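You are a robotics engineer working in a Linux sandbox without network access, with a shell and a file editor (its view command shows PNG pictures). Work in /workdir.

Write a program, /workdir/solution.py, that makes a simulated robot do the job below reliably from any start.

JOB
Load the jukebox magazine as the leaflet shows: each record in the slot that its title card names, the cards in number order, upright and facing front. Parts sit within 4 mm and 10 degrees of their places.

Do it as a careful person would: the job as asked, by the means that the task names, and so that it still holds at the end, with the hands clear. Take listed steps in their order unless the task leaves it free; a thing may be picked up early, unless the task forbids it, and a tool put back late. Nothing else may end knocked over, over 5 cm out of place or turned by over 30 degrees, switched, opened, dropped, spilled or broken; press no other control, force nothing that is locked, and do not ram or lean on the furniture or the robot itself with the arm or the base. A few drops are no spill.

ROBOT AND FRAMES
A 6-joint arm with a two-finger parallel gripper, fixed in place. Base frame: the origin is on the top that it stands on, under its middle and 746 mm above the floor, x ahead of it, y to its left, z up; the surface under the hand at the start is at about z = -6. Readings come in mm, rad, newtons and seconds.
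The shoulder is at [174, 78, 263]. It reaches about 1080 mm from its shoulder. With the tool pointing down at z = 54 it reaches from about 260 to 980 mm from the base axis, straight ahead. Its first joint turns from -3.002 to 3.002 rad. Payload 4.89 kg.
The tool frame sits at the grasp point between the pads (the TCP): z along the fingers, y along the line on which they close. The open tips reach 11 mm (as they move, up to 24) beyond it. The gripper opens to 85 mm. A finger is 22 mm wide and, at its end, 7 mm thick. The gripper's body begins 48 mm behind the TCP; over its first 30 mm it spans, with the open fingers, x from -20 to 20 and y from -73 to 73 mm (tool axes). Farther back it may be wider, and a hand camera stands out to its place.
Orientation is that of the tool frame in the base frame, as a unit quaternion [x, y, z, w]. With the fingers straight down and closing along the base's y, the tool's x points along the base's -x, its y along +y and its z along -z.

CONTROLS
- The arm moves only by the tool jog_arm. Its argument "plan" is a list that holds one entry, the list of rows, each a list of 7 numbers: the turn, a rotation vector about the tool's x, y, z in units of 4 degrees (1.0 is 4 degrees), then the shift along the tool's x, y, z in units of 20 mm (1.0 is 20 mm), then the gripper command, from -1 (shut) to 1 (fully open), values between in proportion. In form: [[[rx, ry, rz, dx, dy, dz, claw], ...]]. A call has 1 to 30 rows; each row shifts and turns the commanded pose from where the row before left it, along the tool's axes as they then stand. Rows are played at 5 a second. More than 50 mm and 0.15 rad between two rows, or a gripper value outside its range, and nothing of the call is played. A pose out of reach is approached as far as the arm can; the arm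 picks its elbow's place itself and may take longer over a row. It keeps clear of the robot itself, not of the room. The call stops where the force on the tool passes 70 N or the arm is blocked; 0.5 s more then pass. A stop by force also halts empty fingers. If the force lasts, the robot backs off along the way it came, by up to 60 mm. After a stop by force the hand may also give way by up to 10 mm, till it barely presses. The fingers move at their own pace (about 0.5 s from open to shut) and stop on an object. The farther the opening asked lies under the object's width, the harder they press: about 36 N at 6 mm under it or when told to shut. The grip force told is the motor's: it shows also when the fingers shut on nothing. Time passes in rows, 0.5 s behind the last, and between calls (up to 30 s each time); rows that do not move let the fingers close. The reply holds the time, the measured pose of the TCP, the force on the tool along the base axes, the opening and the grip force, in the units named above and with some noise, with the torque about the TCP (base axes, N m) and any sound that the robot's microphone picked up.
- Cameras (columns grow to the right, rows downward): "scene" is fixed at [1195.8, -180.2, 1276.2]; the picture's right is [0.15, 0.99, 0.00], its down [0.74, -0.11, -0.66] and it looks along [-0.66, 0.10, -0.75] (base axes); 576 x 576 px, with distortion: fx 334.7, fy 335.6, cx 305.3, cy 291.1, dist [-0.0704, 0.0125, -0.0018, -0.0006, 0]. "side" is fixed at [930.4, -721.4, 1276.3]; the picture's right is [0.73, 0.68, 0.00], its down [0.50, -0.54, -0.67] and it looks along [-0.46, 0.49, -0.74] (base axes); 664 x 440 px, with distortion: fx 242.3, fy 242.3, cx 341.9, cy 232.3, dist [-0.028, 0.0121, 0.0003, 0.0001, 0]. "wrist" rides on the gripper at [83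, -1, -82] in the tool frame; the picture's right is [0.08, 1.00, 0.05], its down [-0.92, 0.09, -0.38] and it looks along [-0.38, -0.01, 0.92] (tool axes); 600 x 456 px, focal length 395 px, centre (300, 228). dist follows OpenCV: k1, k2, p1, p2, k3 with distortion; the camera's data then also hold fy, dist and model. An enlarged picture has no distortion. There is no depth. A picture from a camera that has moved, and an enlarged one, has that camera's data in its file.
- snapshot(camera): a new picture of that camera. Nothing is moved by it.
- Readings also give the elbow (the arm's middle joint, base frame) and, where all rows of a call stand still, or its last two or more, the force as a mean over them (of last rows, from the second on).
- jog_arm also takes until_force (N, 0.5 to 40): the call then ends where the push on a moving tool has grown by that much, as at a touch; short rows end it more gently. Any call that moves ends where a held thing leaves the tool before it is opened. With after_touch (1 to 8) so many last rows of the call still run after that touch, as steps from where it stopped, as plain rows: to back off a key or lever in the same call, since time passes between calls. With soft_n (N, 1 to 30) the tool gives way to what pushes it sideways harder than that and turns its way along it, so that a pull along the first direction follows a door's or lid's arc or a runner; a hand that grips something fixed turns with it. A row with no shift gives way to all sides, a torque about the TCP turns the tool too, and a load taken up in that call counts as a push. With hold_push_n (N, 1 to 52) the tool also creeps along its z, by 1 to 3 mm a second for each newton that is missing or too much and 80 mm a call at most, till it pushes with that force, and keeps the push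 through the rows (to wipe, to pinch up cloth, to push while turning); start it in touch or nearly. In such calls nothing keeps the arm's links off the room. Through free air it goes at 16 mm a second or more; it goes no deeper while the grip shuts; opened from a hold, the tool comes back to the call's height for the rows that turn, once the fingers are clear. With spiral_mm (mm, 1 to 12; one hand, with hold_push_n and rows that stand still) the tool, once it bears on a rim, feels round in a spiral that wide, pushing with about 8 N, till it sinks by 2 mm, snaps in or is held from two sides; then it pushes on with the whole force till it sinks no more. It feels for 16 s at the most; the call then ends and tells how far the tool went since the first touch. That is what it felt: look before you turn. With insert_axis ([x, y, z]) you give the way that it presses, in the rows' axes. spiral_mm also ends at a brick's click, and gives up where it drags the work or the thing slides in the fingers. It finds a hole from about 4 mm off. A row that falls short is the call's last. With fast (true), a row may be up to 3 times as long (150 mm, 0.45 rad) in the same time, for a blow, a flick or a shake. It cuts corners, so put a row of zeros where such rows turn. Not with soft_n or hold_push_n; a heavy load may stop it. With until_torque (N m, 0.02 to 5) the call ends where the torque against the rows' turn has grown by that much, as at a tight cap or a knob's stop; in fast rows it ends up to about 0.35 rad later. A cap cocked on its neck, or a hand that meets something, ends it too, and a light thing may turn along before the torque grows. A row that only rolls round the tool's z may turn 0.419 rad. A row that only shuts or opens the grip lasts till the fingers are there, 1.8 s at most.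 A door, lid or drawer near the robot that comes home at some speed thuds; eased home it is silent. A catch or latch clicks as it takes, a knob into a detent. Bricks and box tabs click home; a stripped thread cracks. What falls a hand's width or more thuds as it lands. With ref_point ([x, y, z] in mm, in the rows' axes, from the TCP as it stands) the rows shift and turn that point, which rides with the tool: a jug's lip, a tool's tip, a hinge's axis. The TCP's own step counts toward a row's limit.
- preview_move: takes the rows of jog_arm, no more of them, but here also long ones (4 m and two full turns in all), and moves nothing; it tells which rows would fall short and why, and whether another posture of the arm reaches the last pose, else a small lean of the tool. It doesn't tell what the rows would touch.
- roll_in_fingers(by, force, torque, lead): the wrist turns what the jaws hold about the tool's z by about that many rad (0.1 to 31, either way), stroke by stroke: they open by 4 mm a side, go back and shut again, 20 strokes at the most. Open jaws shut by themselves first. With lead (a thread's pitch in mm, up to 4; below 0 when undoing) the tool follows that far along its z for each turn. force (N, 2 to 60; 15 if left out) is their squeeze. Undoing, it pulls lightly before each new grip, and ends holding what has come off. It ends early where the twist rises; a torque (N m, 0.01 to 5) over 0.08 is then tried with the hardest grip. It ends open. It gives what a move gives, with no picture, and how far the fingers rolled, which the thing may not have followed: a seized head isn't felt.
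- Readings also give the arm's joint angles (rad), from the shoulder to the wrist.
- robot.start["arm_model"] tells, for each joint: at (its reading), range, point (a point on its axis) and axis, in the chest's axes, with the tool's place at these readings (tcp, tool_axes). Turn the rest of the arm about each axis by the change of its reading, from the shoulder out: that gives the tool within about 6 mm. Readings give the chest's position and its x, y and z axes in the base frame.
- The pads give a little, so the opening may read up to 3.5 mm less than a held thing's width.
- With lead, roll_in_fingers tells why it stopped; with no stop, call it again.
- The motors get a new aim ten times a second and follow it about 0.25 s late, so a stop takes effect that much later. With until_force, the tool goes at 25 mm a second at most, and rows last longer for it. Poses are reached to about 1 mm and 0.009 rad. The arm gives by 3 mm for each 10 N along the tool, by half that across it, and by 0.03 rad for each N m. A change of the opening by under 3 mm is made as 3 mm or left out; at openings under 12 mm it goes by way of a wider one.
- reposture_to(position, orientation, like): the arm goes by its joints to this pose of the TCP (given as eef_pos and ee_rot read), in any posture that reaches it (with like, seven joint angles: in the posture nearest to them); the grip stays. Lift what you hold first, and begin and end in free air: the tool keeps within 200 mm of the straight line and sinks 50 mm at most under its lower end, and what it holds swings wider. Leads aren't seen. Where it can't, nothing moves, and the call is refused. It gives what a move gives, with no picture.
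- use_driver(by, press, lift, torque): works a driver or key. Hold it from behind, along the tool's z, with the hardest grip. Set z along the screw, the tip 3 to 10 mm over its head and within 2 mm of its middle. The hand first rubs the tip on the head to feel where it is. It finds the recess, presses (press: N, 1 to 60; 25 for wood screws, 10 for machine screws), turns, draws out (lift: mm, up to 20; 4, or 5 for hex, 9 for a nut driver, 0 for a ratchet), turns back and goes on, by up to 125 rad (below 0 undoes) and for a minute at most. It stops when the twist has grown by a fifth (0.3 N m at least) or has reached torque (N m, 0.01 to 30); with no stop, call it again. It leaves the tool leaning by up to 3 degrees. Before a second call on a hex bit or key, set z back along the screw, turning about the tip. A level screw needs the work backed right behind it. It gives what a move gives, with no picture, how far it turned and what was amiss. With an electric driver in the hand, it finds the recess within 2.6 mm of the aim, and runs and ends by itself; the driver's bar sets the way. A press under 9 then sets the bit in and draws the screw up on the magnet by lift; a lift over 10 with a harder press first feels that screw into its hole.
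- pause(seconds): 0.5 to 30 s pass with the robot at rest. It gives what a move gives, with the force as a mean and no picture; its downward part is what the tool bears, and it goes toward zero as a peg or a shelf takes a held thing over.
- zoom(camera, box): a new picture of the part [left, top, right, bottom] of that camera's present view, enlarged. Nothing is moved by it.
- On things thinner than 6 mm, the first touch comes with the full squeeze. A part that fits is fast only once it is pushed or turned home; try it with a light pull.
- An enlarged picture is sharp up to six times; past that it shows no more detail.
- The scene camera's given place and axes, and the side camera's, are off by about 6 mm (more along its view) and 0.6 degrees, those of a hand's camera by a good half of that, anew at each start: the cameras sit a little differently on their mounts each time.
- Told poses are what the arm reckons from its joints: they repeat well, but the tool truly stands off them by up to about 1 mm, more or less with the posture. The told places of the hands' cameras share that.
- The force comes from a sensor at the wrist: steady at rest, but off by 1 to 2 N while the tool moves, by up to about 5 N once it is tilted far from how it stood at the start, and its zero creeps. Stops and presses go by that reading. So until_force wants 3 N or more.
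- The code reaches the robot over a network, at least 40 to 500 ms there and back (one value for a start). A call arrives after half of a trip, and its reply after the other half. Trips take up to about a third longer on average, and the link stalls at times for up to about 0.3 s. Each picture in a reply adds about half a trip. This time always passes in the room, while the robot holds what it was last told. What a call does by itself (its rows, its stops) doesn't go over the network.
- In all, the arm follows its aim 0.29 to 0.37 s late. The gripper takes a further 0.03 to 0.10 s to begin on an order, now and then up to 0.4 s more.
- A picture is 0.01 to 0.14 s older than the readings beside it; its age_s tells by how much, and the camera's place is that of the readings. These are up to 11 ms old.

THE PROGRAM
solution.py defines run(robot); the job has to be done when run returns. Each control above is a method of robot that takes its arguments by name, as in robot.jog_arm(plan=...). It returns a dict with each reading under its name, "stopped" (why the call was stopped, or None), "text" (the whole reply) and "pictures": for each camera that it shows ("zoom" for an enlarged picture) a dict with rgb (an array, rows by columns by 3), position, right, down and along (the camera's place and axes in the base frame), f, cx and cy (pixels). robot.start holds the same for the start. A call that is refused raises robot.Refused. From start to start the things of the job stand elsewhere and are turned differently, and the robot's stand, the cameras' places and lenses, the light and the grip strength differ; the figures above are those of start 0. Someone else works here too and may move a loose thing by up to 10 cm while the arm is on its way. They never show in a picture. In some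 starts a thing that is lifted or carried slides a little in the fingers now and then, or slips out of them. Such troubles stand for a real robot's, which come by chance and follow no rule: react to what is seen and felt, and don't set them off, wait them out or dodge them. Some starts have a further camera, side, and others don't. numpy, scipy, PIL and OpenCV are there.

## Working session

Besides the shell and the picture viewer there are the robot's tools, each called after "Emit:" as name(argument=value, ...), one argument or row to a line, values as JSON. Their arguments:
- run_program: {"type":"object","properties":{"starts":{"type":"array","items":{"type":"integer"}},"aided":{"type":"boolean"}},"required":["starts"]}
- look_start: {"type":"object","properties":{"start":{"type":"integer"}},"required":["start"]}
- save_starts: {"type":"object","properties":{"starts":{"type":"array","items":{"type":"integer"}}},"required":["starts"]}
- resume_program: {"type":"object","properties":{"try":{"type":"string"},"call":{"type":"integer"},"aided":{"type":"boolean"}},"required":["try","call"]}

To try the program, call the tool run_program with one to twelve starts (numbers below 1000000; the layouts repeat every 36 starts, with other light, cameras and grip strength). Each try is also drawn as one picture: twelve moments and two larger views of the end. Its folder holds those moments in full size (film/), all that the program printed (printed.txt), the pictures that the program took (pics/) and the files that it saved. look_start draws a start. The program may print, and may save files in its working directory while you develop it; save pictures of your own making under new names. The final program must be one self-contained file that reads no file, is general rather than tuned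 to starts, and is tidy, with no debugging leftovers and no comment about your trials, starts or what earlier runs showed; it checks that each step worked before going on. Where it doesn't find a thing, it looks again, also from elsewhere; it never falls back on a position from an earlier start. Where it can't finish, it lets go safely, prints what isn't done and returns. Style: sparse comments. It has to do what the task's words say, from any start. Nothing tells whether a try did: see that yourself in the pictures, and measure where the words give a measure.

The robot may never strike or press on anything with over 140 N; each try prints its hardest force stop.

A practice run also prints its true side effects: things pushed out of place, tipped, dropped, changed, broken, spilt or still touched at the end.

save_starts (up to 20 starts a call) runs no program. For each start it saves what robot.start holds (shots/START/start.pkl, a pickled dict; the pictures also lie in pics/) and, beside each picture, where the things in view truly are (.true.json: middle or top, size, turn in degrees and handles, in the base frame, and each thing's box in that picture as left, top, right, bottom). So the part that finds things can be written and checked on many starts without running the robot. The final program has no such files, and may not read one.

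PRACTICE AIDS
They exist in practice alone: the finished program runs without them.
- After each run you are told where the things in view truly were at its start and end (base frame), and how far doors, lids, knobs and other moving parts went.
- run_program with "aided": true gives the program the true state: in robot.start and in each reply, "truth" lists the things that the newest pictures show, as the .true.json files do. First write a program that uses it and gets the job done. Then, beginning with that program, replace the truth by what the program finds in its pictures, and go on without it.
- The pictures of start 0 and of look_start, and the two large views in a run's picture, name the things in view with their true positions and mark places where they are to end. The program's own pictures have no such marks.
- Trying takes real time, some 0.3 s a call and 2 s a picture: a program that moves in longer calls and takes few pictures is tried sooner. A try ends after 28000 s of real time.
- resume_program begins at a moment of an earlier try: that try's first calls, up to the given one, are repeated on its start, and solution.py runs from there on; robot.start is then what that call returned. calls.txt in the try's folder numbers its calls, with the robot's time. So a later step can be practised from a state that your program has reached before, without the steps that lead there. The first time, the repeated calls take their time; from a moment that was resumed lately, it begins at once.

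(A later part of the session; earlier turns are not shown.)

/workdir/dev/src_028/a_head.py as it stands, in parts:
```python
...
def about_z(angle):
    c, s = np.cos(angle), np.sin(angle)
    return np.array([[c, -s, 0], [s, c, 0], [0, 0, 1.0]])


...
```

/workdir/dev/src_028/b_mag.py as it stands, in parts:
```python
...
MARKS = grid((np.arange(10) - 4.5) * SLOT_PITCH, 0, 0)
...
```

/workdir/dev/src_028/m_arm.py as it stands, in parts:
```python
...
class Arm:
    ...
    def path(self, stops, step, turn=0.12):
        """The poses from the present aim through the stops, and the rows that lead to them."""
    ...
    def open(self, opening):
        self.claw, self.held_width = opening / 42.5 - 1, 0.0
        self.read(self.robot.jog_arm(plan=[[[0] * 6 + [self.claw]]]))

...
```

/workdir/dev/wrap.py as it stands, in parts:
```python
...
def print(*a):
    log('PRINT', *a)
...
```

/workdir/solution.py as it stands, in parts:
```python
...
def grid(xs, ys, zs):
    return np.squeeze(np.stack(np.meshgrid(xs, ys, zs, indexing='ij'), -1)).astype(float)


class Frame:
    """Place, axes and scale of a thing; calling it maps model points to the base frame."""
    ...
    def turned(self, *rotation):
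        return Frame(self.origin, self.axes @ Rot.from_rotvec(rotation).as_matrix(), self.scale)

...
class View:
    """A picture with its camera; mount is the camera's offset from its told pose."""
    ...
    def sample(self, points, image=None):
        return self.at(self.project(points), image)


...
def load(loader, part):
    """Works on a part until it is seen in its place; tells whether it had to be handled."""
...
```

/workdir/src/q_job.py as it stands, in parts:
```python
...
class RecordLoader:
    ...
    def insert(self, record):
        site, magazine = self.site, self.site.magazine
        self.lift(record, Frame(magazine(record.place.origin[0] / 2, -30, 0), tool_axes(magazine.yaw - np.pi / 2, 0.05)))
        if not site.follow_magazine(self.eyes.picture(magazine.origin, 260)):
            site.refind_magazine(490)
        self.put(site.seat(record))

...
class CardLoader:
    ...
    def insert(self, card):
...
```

Emit:
run_program(
  starts=[101,102,103,104,105,106,107,108,109,110],
)

```text
start 101: the program ran to its end; ended at 840 s after 473 calls; force stops 0; side effects: none; picture: runs/028_start101/film.png
truly, at the start (base frame, mm): red record middle [766.0, -369.0, 104.0], turned 134.0 degrees; red title card middle [427.0, -17.0, 24.0], turned 134.0 degrees; yellow record middle [880.0, -303.0, 104.0], turned 134.0 degrees; yellow title card middle [433.0, 144.0, 24.0], turned 134.0 degrees; green record middle [690.0, -413.0, 104.0], turned 134.0 degrees; green title card middle [469.0, 24.0, 24.0], turned 134.0 degrees; blue record middle [804.0, -347.0, 104.0], turned 134.0 degrees; blue title card middle [349.0, 62.0, 24.0], turned 134.0 degrees; orange record middle [728.0, -391.0, 104.0], turned 134.0 degrees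; orange title card middle [391.0, 103.0, 24.0], turned 134.0 degrees; purple record middle [842.0, -325.0, 104.0], turned 134.0 degrees; purple title card middle [511.0, 65.0, 24.0], turned 134.0 degrees; magazine leaflet middle [384.0, -360.0, 126.0], turned 143.0 degrees; record magazine middle [600.0, -158.0, 30.0], turned 128.0 degrees
truly, at the end (base frame, mm): red record middle [632.0, -279.0, 104.0], turned 37.0 degrees; red title card middle [712.0, -189.0, 52.0], turned 128.0 degrees; yellow record middle [600.0, -238.0, 104.0], turned 38.0 degrees; yellow title card middle [655.0, -115.0, 52.0], turned 128.0 degrees; green record middle [586.0, -219.0, 104.0], turned 38.0 degrees; green title card middle [598.0, -41.0, 52.0], turned 128.0 degrees; blue record middle [553.0, -177.0, 104.0], turned 37.0 degrees; blue title card middle [747.0, -162.0, 27.0], turned 128.0 degrees; orange record middle [522.0, -136.0, 104.0], turned 37.0 degrees; orange title card middle [689.0, -90.0, 27.0], turned 128.0 degrees; purple record middle [492.0, -97.0, 104.0], turned 38.0 degrees; purple title card middle [631.0, -15.0, 27.0], turned 128.0 degrees; record magazine middle [600.0, -158.0, 30.0], turned 128.0 degrees
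blue record: it slipped out of the fingers
blue card: it had shifted in the fingers

start 102: the program ran to its end; ended at 658 s after 392 calls; force stops 0; side effects: none; picture: runs/028_start102/film.png
truly, at the start (base frame, mm): red record middle [335.0, -773.0, 99.0], turned 94.0 degrees; red title card middle [309.0, -281.0, 23.0], turned 94.0 degrees; yellow record middle [459.0, -796.0, 99.0], turned 94.0 degrees; yellow title card middle [414.0, -169.0, 23.0], turned 94.0 degrees; green record middle [252.0, -757.0, 99.0], turned 94.0 degrees; green title card middle [364.0, -278.0, 23.0], turned 94.0 degrees; blue record middle [376.0, -780.0, 99.0], turned 94.0 degrees; blue title card middle [302.0, -176.0, 23.0], turned 94.0 degrees; orange record middle [293.0, -765.0, 99.0], turned 94.0 degrees; orange title card middle [358.0, -172.0, 23.0], turned 94.0 degrees; purple record middle [417.0, -788.0, 99.0], turned 94.0 degrees; purple title card middle [420.0, -275.0, 23.0], turned 94.0 degrees; magazine leaflet middle [6.0, -513.0, 123.0], turned 91.0 degrees; record magazine middle [333.0, -502.0, 28.0], turned 94.0 degrees
truly, at the end (base frame, mm): red record middle [295.0, -615.0, 99.0], turned 4.0 degrees; red title card middle [407.0, -587.0, 50.0], turned 94.0 degrees; yellow record middle [291.0, -566.0, 99.0], turned 4.0 degrees; yellow title card middle [399.0, -498.0, 50.0], turned 94.0 degrees; green record middle [290.0, -542.0, 99.0], turned 4.0 degrees; green title card middle [393.0, -407.0, 50.0], turned 94.0 degrees; blue record middle [286.0, -493.0, 99.0], turned 4.0 degrees; blue title card middle [448.0, -583.0, 25.0], turned 94.0 degrees; orange record middle [283.0, -444.0, 99.0], turned 4.0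 degrees; orange title card middle [440.0, -495.0, 25.0], turned 94.0 degrees; purple record middle [279.0, -396.0, 99.0], turned 4.0 degrees; purple title card middle [434.0, -405.0, 25.0], turned 94.0 degrees; record magazine middle [333.0, -502.0, 28.0], turned 94.0 degrees

start 103: the program ran to its end; ended at 619 s after 399 calls; force stops 0; side effects: none; picture: runs/028_start103/film.png
truly, at the start (base frame, mm): red record middle [722.0, -442.0, 105.0], turned 130.0 degrees; red title card middle [413.0, -61.0, 28.0], turned 130.0 degrees; yellow record middle [838.0, -387.0, 105.0], turned 130.0 degrees; yellow title card middle [432.0, 94.0, 28.0], turned 130.0 degrees; green record middle [645.0, -479.0, 105.0], turned 130.0 degrees; green title card middle [457.0, -25.0, 28.0], turned 130.0 degrees; blue record middle [761.0, -424.0, 105.0], turned 130.0 degrees; blue title card middle [344.0, 22.0, 28.0], turned 130.0 degrees; orange record middle [683.0, -461.0, 105.0], turned 130.0 degrees; orange title card middle [388.0, 58.0, 28.0], turned 130.0 degrees; purple record middle [800.0, -405.0, 105.0], turned 130.0 degrees; purple title card middle [500.0, 11.0, 28.0], turned 130.0 degrees; magazine leaflet middle [302.0, -368.0, 143.0], turned 134.0 degrees
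truly, at the end (base frame, mm): red record middle [585.0, -336.0, 105.0], turned 32.0 degrees; red title card middle [672.0, -260.0, 55.0], turned 122.0 degrees; yellow record middle [560.0, -296.0, 105.0], turned 32.0 degrees; yellow title card middle [625.0, -181.0, 55.0], turned 122.0 degrees; green record middle [547.0, -275.0, 105.0], turned 32.0 degrees; green title card middle [576.0, -106.0, 55.0], turned 122.0 degrees; blue record middle [521.0, -234.0, 105.0], turned 32.0 degrees; blue title card middle [709.0, -237.0, 30.0], turned 122.0 degrees; orange record middle [494.0, -191.0, 105.0], turned 32.0 degrees; orange title card middle [659.0, -161.0, 30.0], turned 122.0 degrees; purple record middle [467.0, -147.0, 105.0], turned 32.0 degrees; purple title card middle [611.0, -83.0, 30.0], turned 122.0 degrees; record magazine middle [567.0, -218.0, 33.0], turned 122.0 degrees

start 104: the program ran to its end; ended at 708 s after 451 calls; force stops 0; side effects: none; picture: runs/028_start104/film.png
truly, at the start (base frame, mm): red record middle [289.0, -750.0, 96.0], turned 86.0 degrees; red title card middle [327.0, -258.0, 22.0], turned 86.0 degrees; yellow record middle [405.0, -787.0, 96.0], turned 86.0 degrees; yellow title card middle [444.0, -162.0, 22.0], turned 86.0 degrees; green record middle [211.0, -724.0, 96.0], turned 86.0 degrees; green title card middle [382.0, -262.0, 22.0], turned 86.0 degrees; blue record middle [328.0, -762.0, 96.0], turned 86.0 degrees; blue title card middle [334.0, -154.0, 22.0], turned 86.0 degrees; orange record middle [250.0, -737.0, 96.0], turned 86.0 degrees; orange title card middle [389.0, -158.0, 22.0], turned 86.0 degrees; purple record middle [366.0, -775.0, 96.0], turned 86.0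 degrees; purple title card middle [437.0, -265.0, 22.0], turned 86.0 degrees; record magazine middle [335.0, -489.0, 27.0], turned 76.0 degrees
truly, at the end (base frame, mm): red record middle [266.0, -584.0, 96.0], turned -14.0 degrees; red title card middle [378.0, -590.0, 48.0], turned 76.0 degrees; yellow record middle [277.0, -536.0, 96.0], turned -14.0 degrees; yellow title card middle [400.0, -505.0, 48.0], turned 76.0 degrees; green record middle [283.0, -514.0, 96.0], turned -14.0 degrees; green title card middle [419.0, -420.0, 48.0], turned 76.0 degrees; blue record middle [294.0, -467.0, 96.0], turned -14.0 degrees; blue title card middle [416.0, -599.0, 24.0], turned 76.0 degrees; orange record middle [305.0, -421.0, 96.0], turned -14.0 degrees; orange title card middle [437.0, -514.0, 24.0], turned 76.0 degrees; purple record middle [316.0, -374.0, 96.0], turned -14.0 degrees; purple title card middle [458.0, -429.0, 24.0], turned 76.0 degrees; record magazine middle [335.0, -489.0, 27.0], turned 76.0 degrees

start 105: the program ran to its end; ended at 889 s after 543 calls; force stops 0; side effects: none; picture: runs/028_start105/film.png
truly, at the start (base frame, mm): red record middle [747.0, -302.0, 99.0], turned 139.0 degrees; red title card middle [377.0, 19.0, 21.0], turned 139.0 degrees; yellow record middle [853.0, -227.0, 99.0], turned 139.0 degrees; yellow title card middle [370.0, 179.0, 21.0], turned 139.0 degrees; green record middle [676.0, -353.0, 99.0], turned 139.0 degrees; green title card middle [415.0, 63.0, 21.0], turned 139.0 degrees; blue record middle [783.0, -277.0, 99.0], turned 139.0 degrees; blue title card middle [294.0, 91.0, 21.0], turned 139.0 degrees; orange record middle [711.0, -328.0, 99.0], turned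 139.0 degrees; orange title card middle [332.0, 135.0, 21.0], turned 139.0 degrees; purple record middle [818.0, -252.0, 99.0], turned 139.0 degrees; purple title card middle [453.0, 107.0, 21.0], turned 139.0 degrees
truly, at the end (base frame, mm): red record middle [617.0, -212.0, 99.0], turned 50.0 degrees; red title card middle [676.0, -108.0, 48.0], turned 140.0 degrees; yellow record middle [578.0, -180.0, 99.0], turned 50.0 degrees; yellow title card middle [605.0, -50.0, 48.0], turned 140.0 degrees; green record middle [558.0, -163.0, 99.0], turned 50.0 degrees; green title card middle [534.0, 12.0, 48.0], turned 140.0 degrees; blue record middle [520.0, -131.0, 99.0], turned 50.0 degrees; blue title card middle [703.0, -77.0, 23.0], turned 140.0 degrees; orange record middle [481.0, -98.0, 99.0], turned 50.0 degrees; orange title card middle [631.0, -17.0, 23.0], turned 140.0 degrees; purple record middle [442.0, -65.0, 99.0], turned 50.0 degrees; purple title card middle [562.0, 45.0, 23.0], turned 140.0 degrees; record magazine middle [560.0, -102.0, 26.0], turned 140.0 degrees
red card: it slipped out of the fingers
red card: it slipped out of the fingers

start 106: the program ran to its end; ended at 684 s after 383 calls; force stops 0; side effects: none; picture: runs/028_start106/film.png
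truly, at the start (base frame, mm): red record middle [360.0, -797.0, 93.0], turned 94.0 degrees; red title card middle [336.0, -300.0, 23.0], turned 94.0 degrees; yellow record middle [321.0, -790.0, 93.0], turned 94.0 degrees; yellow title card middle [431.0, -198.0, 23.0], turned 94.0 degrees; green record middle [284.0, -783.0, 93.0], turned 94.0 degrees; green title card middle [386.0, -297.0, 23.0], turned 94.0 degrees; blue record middle [396.0, -804.0, 93.0], turned 94.0 degrees; blue title card middle [330.0, -204.0, 23.0], turned 94.0 degrees; orange record middle [472.0, -818.0, 93.0], turned 94.0 degrees; orange title card middle [380.0, -201.0, 23.0], turned 94.0 degrees; purple record middle [434.0, -811.0, 93.0], turned 94.0 degrees; purple title card middle [437.0, -294.0, 23.0], turned 94.0 degrees; magazine leaflet middle [63.0, -618.0, 126.0], turned 84.0 degrees
truly, at the end (base frame, mm): red record middle [338.0, -636.0, 93.0], turned 6.0 degrees; red title card middle [440.0, -607.0, 48.0], turned 96.0 degrees; yellow record middle [334.0, -593.0, 92.0], turned 5.0 degrees; yellow title card middle [432.0, -526.0, 48.0], turned 96.0 degrees; green record middle [331.0, -569.0, 93.0], turned 6.0 degrees; green title card middle [424.0, -445.0, 48.0], turned 96.0 degrees; blue record middle [327.0, -525.0, 93.0], turned 6.0 degrees; blue title card middle [475.0, -604.0, 25.0], turned 96.0 degrees; orange record middle [323.0, -481.0, 92.0], turned 6.0 degrees; orange title card middle [467.0, -523.0, 25.0], turned 96.0 degrees; purple record middle [318.0, -437.0, 93.0], turned 6.0 degrees; purple title card middle [461.0, -441.0, 25.0], turned 96.0 degrees; record magazine middle [370.0, -531.0, 28.0], turned 96.0 degrees

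start 107: the program ran to its end; ended at 708 s after 385 calls; force stops 0; side effects: none; picture: runs/028_start107/film.png
truly, at the start (base frame, mm): red record middle [364.0, -760.0, 97.0], turned 96.0 degrees; red title card middle [320.0, -271.0, 20.0], turned 96.0 degrees; yellow record middle [491.0, -778.0, 97.0], turned 96.0 degrees; yellow title card middle [421.0, -153.0, 20.0], turned 96.0 degrees; green record middle [280.0, -748.0, 97.0], turned 96.0 degrees; green title card middle [376.0, -265.0, 20.0], turned 96.0 degrees; blue record middle [406.0, -766.0, 97.0], turned 96.0 degrees; blue title card middle [309.0, -164.0, 20.0], turned 96.0 degrees; orange record middle [323.0, -754.0, 97.0], turned 96.0 degrees; orange title card middle [365.0, -158.0, 20.0], turned 96.0 degrees; purple record middle [448.0, -772.0, 97.0], turned 96.0 degrees; purple title card middle [432.0, -259.0, 20.0], turned 96.0 degrees; magazine leaflet middle [53.0, -490.0, 124.0], turned 96.0 degrees; record magazine middle [353.0, -485.0, 25.0], turned 96.0 degrees
truly, at the end (base frame, mm): red record middle [319.0, -601.0, 97.0], turned 6.0 degrees; red title card middle [431.0, -569.0, 47.0], turned 96.0 degrees; yellow record middle [314.0, -554.0, 97.0], turned 6.0 degrees; yellow title card middle [422.0, -479.0, 47.0], turned 96.0 degrees; green record middle [311.0, -528.0, 97.0], turned 6.0 degrees; green title card middle [412.0, -389.0, 47.0], turned 96.0 degrees; blue record middle [305.0, -476.0, 97.0], turned 6.0 degrees; blue title card middle [472.0, -564.0, 22.0], turned 96.0 degrees; orange record middle [300.0, -429.0, 97.0], turned 6.0 degrees; orange title card middle [461.0, -475.0, 22.0], turned 96.0 degrees; purple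 record middle [295.0, -380.0, 97.0], turned 6.0 degrees; purple title card middle [452.0, -384.0, 22.0], turned 96.0 degrees; record magazine middle [353.0, -485.0, 25.0], turned 96.0 degrees

start 108: the program ran to its end; ended at 719 s after 394 calls; force stops 0; side effects: none; picture: runs/028_start108/film.png
truly, at the start (base frame, mm): red record middle [756.0, -406.0, 93.0], turned 129.0 degrees; red title card middle [449.0, -18.0, 20.0], turned 129.0 degrees; yellow record middle [865.0, -355.0, 93.0], turned 129.0 degrees; yellow title card middle [468.0, 128.0, 20.0], turned 129.0 degrees; green record middle [683.0, -440.0, 93.0], turned 129.0 degrees; green title card middle [490.0, 15.0, 20.0], turned 129.0 degrees; blue record middle [792.0, -389.0, 93.0], turned 129.0 degrees; blue title card middle [385.0, 60.0, 20.0], turned 129.0 degrees; orange record middle [718.0, -424.0, 93.0], turned 129.0 degrees; orange title card middle [427.0, 94.0, 20.0], turned 129.0 degrees; purple record middle [828.0, -372.0, 93.0], turned 129.0 degrees; purple title card middle [532.0, 49.0, 20.0], turned 129.0 degrees; record magazine middle [603.0, -179.0, 25.0], turned 118.0 degrees
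truly, at the end (base frame, mm): red record middle [613.0, -294.0, 93.0], turned 28.0 degrees; red title card middle [701.0, -225.0, 46.0], turned 118.0 degrees; yellow record middle [591.0, -252.0, 93.0], turned 28.0 degrees; yellow title card middle [659.0, -150.0, 46.0], turned 118.0 degrees; green record middle [581.0, -232.0, 93.0], turned 28.0 degrees; green title card middle [619.0, -74.0, 46.0], turned 118.0 degrees; blue record middle [559.0, -191.0, 93.0], turned 28.0 degrees; blue title card middle [734.0, -208.0, 22.0], turned 118.0 degrees; orange record middle [537.0, -149.0, 93.0], turned 28.0 degrees; orange title card middle [695.0, -131.0, 22.0], turned 118.0 degrees; purple record middle [514.0, -106.0, 93.0], turned 28.0 degrees; purple title card middle [653.0, -55.0, 22.0], turned 118.0 degrees; record magazine middle [603.0, -179.0, 25.0], turned 118.0 degrees

start 109: the program ran to its end; ended at 971 s after 548 calls; force stops 0; side effects: none; picture: runs/028_start109/film.png
truly, at the start (base frame, mm): red record middle [742.0, -210.0, 98.0], turned 141.0 degrees; red title card middle [362.0, 104.0, 24.0], turned 141.0 degrees; yellow record middle [841.0, -136.0, 98.0], turned 141.0 degrees; yellow title card middle [351.0, 255.0, 24.0], turned 141.0 degrees; green record middle [675.0, -261.0, 98.0], turned 141.0 degrees; green title card middle [397.0, 147.0, 24.0], turned 141.0 degrees; blue record middle [775.0, -186.0, 98.0], turned 141.0 degrees; blue title card middle [281.0, 170.0, 24.0], turned 141.0 degrees; orange record middle [708.0, -236.0, 98.0], turned 141.0 degrees; orange title card middle [316.0, 212.0, 24.0], turned 141.0 degrees; purple record middle [807.0, -161.0, 98.0], turned 141.0 degrees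; purple title card middle [431.0, 189.0, 24.0], turned 141.0 degrees
truly, at the end (base frame, mm): red record middle [601.0, -121.0, 98.0], turned 49.0 degrees; red title card middle [660.0, -25.0, 50.0], turned 139.0 degrees; yellow record middle [567.0, -91.0, 98.0], turned 49.0 degrees; yellow title card middle [594.0, 32.0, 50.0], turned 139.0 degrees; green record middle [548.0, -75.0, 98.0], turned 50.0 degrees; green title card middle [527.0, 90.0, 50.0], turned 140.0 degrees; blue record middle [512.0, -44.0, 98.0], turned 50.0 degrees; blue title card middle [686.0, 6.0, 26.0], turned 139.0 degrees; orange record middle [475.0, -13.0, 98.0], turned 50.0 degrees; orange title card middle [620.0, 63.0, 26.0], turned 139.0 degrees; purple record middle [440.0, 17.0, 98.0], turned 49.0 degrees; purple title card middle [554.0, 121.0, 26.0], turned 140.0 degrees; record magazine middle [551.0, -17.0, 29.0], turned 139.0 degrees
red card: it slipped out of the fingers
red card: it slipped out of the fingers

start 110: the program ran to its end; ended at 958 s after 468 calls; force stops 0; side effects: none; picture: runs/028_start110/film.png
truly, at the start (base frame, mm): red record middle [287.0, -821.0, 103.0], turned 90.0 degrees; red title card middle [294.0, -332.0, 23.0], turned 90.0 degrees; yellow record middle [416.0, -855.0, 103.0], turned 90.0 degrees; yellow title card middle [412.0, -222.0, 23.0], turned 90.0 degrees; green record middle [201.0, -799.0, 103.0], turned 90.0 degrees; green title card middle [353.0, -333.0, 23.0], turned 90.0 degrees; blue record middle [330.0, -832.0, 103.0], turned 90.0 degrees; blue title card middle [295.0, -221.0, 23.0], turned 90.0 degrees; orange record middle [245.0, -810.0, 103.0], turned 90.0 degrees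; orange title card middle [353.0, -221.0, 23.0], turned 90.0 degrees; purple record middle [372.0, -843.0, 103.0], turned 90.0 degrees; purple title card middle [412.0, -333.0, 23.0], turned 90.0 degrees; magazine leaflet middle [31.0, -584.0, 122.0], turned 94.0 degrees; record magazine middle [314.0, -554.0, 29.0], turned 83.0 degrees
truly, at the end (base frame, mm): red record middle [252.0, -664.0, 103.0], turned -7.0 degrees; red title card middle [372.0, -655.0, 51.0], turned 83.0 degrees; yellow record middle [258.0, -612.0, 103.0], turned -7.0 degrees; yellow title card middle [383.0, -563.0, 51.0], turned 83.0 degrees; green record middle [261.0, -587.0, 103.0], turned -7.0 degrees; green title card middle [394.0, -469.0, 51.0], turned 83.0 degrees; blue record middle [267.0, -536.0, 103.0], turned -7.0 degrees; blue title card middle [415.0, -661.0, 25.0], turned 83.0 degrees; orange record middle [273.0, -485.0, 103.0], turned -7.0 degrees; orange title card middle [426.0, -568.0, 25.0], turned 83.0 degrees; purple record middle [279.0, -433.0, 103.0], turned -7.0 degrees; purple title card middle [437.0, -473.0, 25.0], turned 83.0 degrees; record magazine middle [314.0, -554.0, 29.0], turned 83.0 degrees
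purple card: it slipped out of the fingers
```

```bash
cd /workdir && ls runs/028_start105 runs/028_start105/film; cat > dev/score.py <<'P'
"""score.py < lines 'start magx magy magz yaw ; 12 x (x y z yaw)' : distance of each part from its place"""
import sys, numpy as np
from scipy.optimize import least_squares
sys.path.insert(0,'/workdir'); import solution as S
N=[1,3,4,6,8,10]
model=np.array([p for n,q in zip(N,S.POCKETS) for p in (S.MARKS[n-1]+[0,85.8,S.RECORD_HEIGHT],q)],float)+[0,-40.2,28.3]
for l in sys.stdin:
    v=np.array(l.split(),float); st,m,P=v[0],v[-4:],v[1:-4].reshape(12,4)
    def res(x): return (P[:,:3]-m[:3])@S.about_z(np.radians(m[3]+x[0]))-x[1]*model
    x=least_squares(lambda x:res(x).ravel(),[0,1],bounds=([-.5,.9],[.5,1.1])).x; d=np.linalg.norm(res(x),axis=1)
    yaw=abs((P[:,3]+[90,0]*6-m[3]+180)%360-180)
    print(int(st),'scale %.3f records %.1f cards %.1f mm, yaw %d'%(x[1],d[::2].max(),d[1::2].max(),yaw.max()), res(x)[d.argmax()].round(1))
P
python3 dev/score.py <<'E'
101 632 -279 104 37 712 -189 52 128 600 -238 104 38 655 -115 52 128 586 -219 104 38 598 -41 52 128 553 -177 104 37 747 -162 27 128 522 -136 104 37 689 -90 27 128 492 -97 104 38 631 -15 27 128 600 -158 30 128
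102 295 -615 99 4 407 -587 50 94 291 -566 99 4 399 -498 50 94 290 -542 99 4 393 -407 50 94 286 -493 99 4 448 -583 25 94 283 -444 99 4 440 -495 25 94 279 -396 99 4 434 -405 25 94 333 -502 28 94
103 585 -336 105 32 672 -260 55 122 560 -296 105 32 625 -181 55 122 547 -275 105 32 576 -106 55 122 521 -234 105 32 709 -237 30 122 494 -191 105 32 659 -161 30 122 467 -147 105 32 611 -83 30 122 567 -218 33 122
104 266 -584 96 -14 378 -590 48 76 277 -536 96 -14 400 -505 48 76 283 -514 96 -14 419 -420 48 76 294 -467 96 -14 416 -599 24 76 305 -421 96 -14 437 -514 24 76 316 -374 96 -14 458 -429 24 76 335 -489 27 76
105 617 -212 99 50 676 -108 48 140 578 -180 99 50 605 -50 48 140 558 -163 99 50 534 12 48 140 520 -131 99 50 703 -77 23 140 481 -98 99 50 631 -17 23 140 442 -65 99 50 562 45 23 140 560 -102 26 140
106 338 -636 93 6 440 -607 48 96 334 -593 92 5 432 -526 48 96 331 -569 93 6 424 -445 48 96 327 -525 93 6 475 -604 25 96 323 -481 92 6 467 -523 25 96 318 -437 93 6 461 -441 25 96 370 -531 28 96
107 319 -601 97 6 431 -569 47 96 314 -554 97 6 422 -479 47 96 311 -528 97 6 412 -389 47 96 305 -476 97 6 472 -564 22 96 300 -429 97 6 461 -475 22 96 295 -380 97 6 452 -384 22 96 353 -485 25 96
108 613 -294 93 28 701 -225 46 118 591 -252 93 28 659 -150 46 118 581 -232 93 28 619 -74 46 118 559 -191 93 28 734 -208 22 118 537 -149 93 28 695 -131 22 118 514 -106 93 28 653 -55 22 118 603 -179 25 118
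109 601 -121 98 49 660 -25 50 139 567 -91 98 49 594 32 50 139 548 -75 98 50 527 90 50 140 512 -44 98 50 686 6 26 139 475 -13 98 50 620 63 26 139 440 17 98 49 554 121 26 140 551 -17 29 139
110 252 -664 103 -7 372 -655 51 83 258 -612 103 -7 383 -563 51 83 261 -587 103 -7 394 -469 51 83 267 -536 103 -7 415 -661 25 83 273 -485 103 -7 426 -568 25 83 279 -433 103 -7 437 -473 25 83 314 -554 29 83
E
```

```text
runs/028_start105:
calls.txt
film
film.png
pics
printed.txt
solution.py

runs/028_start105/film:
00_0s.png
01_38s.png
02_75s.png
03_101s.png
04_143s.png
05_206s.png
06_289s.png
07_407s.png
08_564s.png
09_659s.png
10_772s.png
11_889s.png
101 scale 1.063 records 1.4 cards 1.3 mm, yaw 1 [ 1.4 -0.3  0.3]
102 scale 1.018 records 1.0 cards 1.8 mm, yaw 0 [-0.8  1.3  0.9]
103 scale 1.032 records 2.0 cards 1.7 mm, yaw 0 [1.9 0.2 0.4]
104 scale 0.994 records 1.4 cards 1.3 mm, yaw 0 [-1.3 -0.6  0.1]
105 scale 1.055 records 1.0 cards 1.7 mm, yaw 0 [ 0.4 -1.6  0.4]
106 scale 0.929 records 2.6 cards 1.9 mm, yaw 1 [-2.5 -0.6 -0.4]
107 scale 1.032 records 2.9 cards 1.8 mm, yaw 0 [-2.6 -1.1  0.5]
108 scale 0.976 records 1.7 cards 1.9 mm, yaw 0 [-0.6  1.6  0.8]
109 scale 0.995 records 1.9 cards 1.0 mm, yaw 1 [1.7 0.8 0. ]
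110 scale 1.067 records 1.3 cards 1.4 mm, yaw 0 [-0.9  1.1 -0.1]
```

View /workdir/runs/028_start105/film.png

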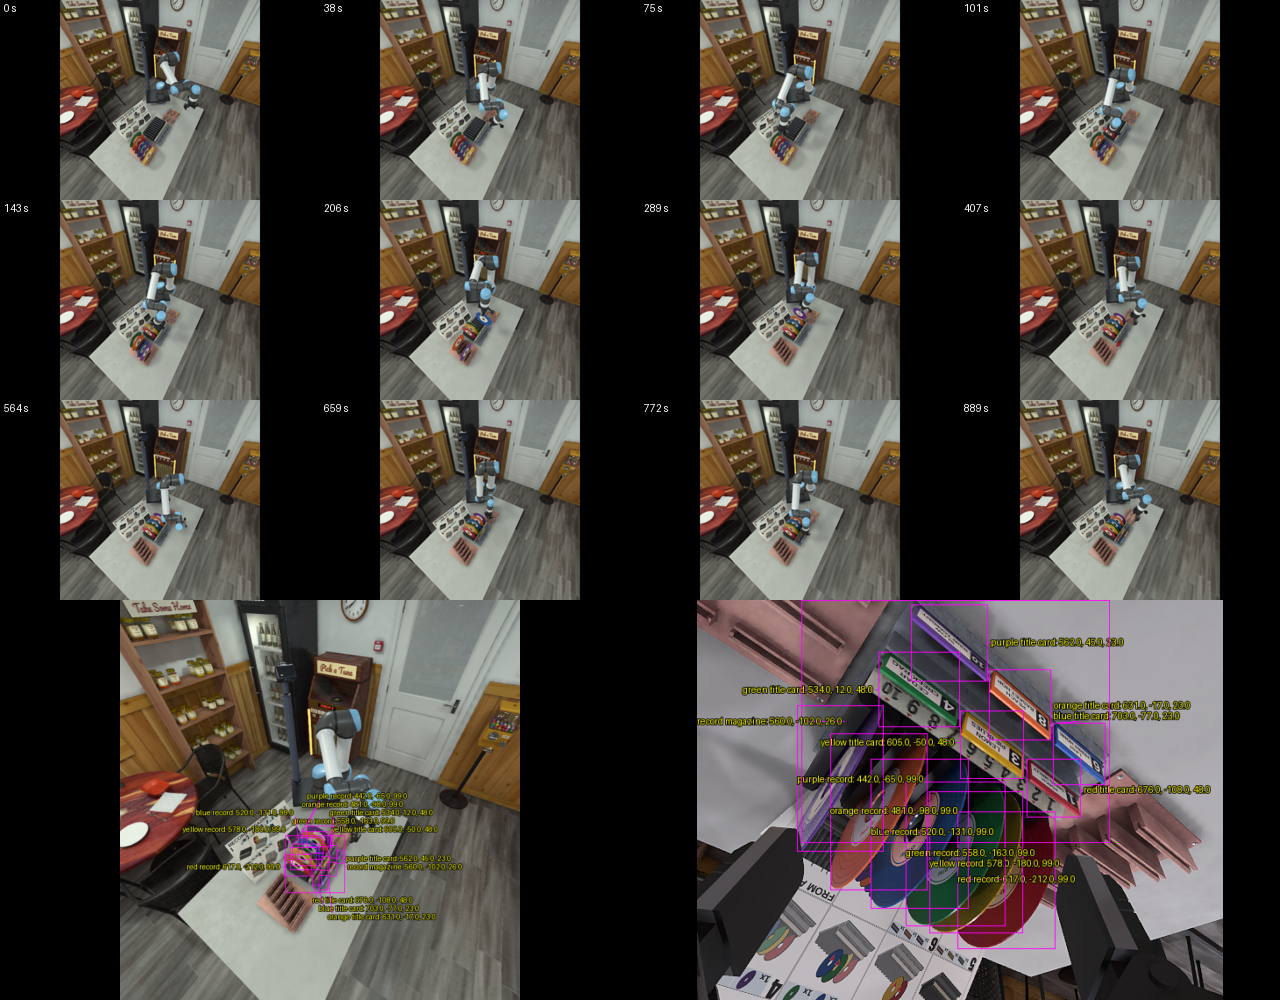

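```bash
cd /workdir && ls runs | head -20; ls runs/028_start101/pics | head -24; ls *.png dev/*.png /tmp/*.png 2>/dev/null | head -40; cat runs/028_start101/pics/$(ls runs/028_start101/pics | grep json | sed -n 5p)
```

```text
002_start1
004_start0
005_start0
006_start1010
006_start3
006_start8
007_start0
008_start0
009_start13
009_start18
009_start2
009_start3
009_start34
009_start8
010_start18
010_start2
010_start54
011_start21
011_start5
011_start8
000_scene.json
000_scene.png
000_side.json
000_side.png
000_wrist.json
000_wrist.png
006_zoom.json
006_zoom.png
010_zoom.json
010_zoom.png
014_zoom.json
014_zoom.png
018_zoom.json
018_zoom.png
022_zoom.json
022_zoom.png
026_zoom.json
026_zoom.png
037_zoom.json
037_zoom.png
041_zoom.json
041_zoom.png
044_zoom.json
044_zoom.png
/tmp/v.png
dev/m1.png
dev/m2.png
{"position": [611.6, -188.6, 569.6], "right": [-0.141, -0.9881, 0.0621], "down": [-0.9823, 0.1474, 0.1156], "along": [-0.1233, -0.0447, -0.9914], "f": 403.2, "cx": 300.0, "cy": 228.0, "age_s": 0.045}
```

```bash
cd /workdir && python3 - <<'P'
import glob
from PIL import Image
W=Image.new('RGB',(1800,912))
for k,s in enumerate([101,102,103,104,106,109]):
    W.paste(Image.open(sorted(glob.glob(f'runs/028_start{s}/pics/*_zoom.png'))[1]).resize((600,456)),(k%3*600,k//3*456))
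W.save('/tmp/v.png')
P
ls /tmp/*.py /tmp/*.jpg 2>/dev/null | head; grep -il leaflet dev/*.py
```

```text
/tmp/p.py
dev/t14.py
dev/t15.py
dev/t17.py
dev/tab.py
```

View /tmp/v.png

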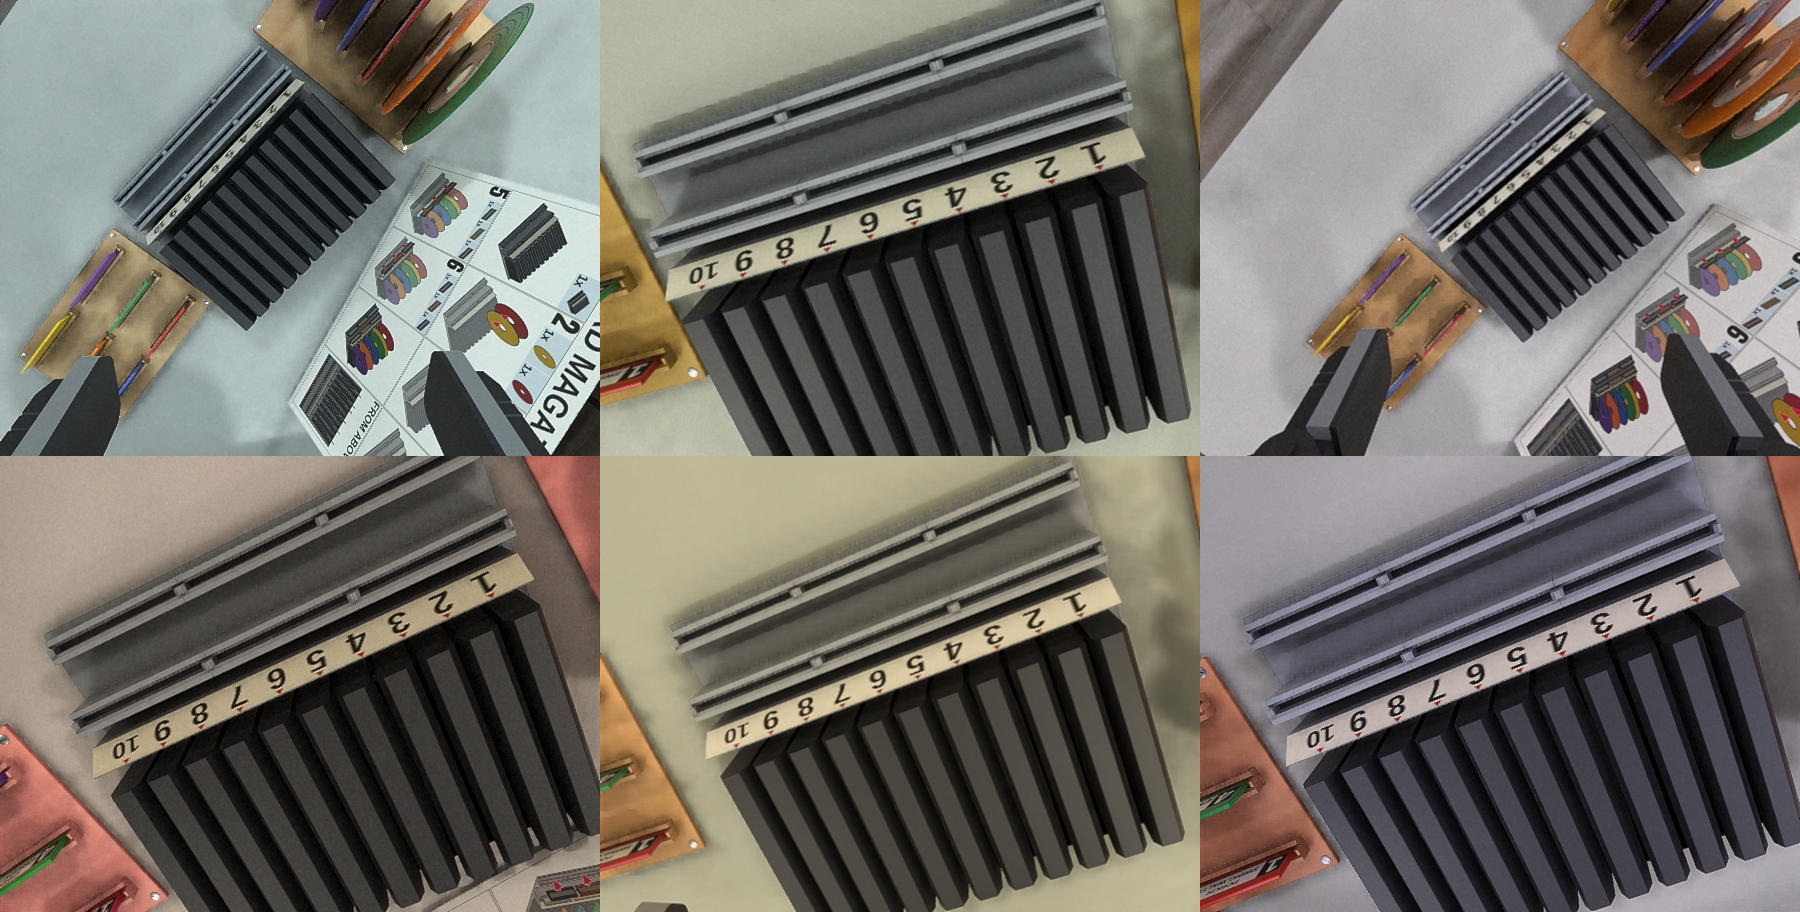

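```bash
cd /workdir && python3 - <<'P'
import glob, json, sys, numpy as np
from PIL import Image
import solution as S
L={101:(384,-360,126,143),102:(6,-513,123,91),103:(302,-368,143,134),106:(63,-618,126,84),107:(53,-490,124,96),110:(31,-584,122,94)}
runs={f'runs/028_start{k}':v for k,v in L.items()}
for d in sorted(glob.glob('runs/02[03]_*')):
    for m in json.load(open(d+'/meta.json'))[-1:]:
        t=m['truth'].get('magazine leaflet')
        if t: runs[d]=(*t['centre'],t['yaw'])
out=[]
for d,(x,y,z,yaw) in runs.items():
    F=S.Frame([x,y,z],np.radians(yaw)).turned(-0.62,0,0); pts=F(S.grid(np.linspace(-230,230,440),0,np.linspace(150,-160,300))).swapaxes(0,1)
    best=None
    for f in sorted(glob.glob(d+'/pics/*_zoom.png'))[:3]:
        p=json.load(open(f[:-3]+'json')); p['rgb']=np.array(Image.open(f).convert('RGB'))
        im=S.View(p,np.zeros(6)).sample(pts); n=np.isfinite(im).mean()
        if best is None or n>best[0]: best=(n,im,d)
    out.append(best)
out.sort(key=lambda b:-b[0]); W=Image.new('RGB',(1760,900))
for k,(n,im,d) in enumerate(out[:12]): W.paste(Image.fromarray(np.nan_to_num(im).astype('uint8')),(k%4*440,k//4*300)); print(d[-3:],end=' ')
W.save('/tmp/v.png')
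P
```

```text
rt8 t24 t27 101 t15 t26 t17 rt7 t25 103 rt4 t23 
```

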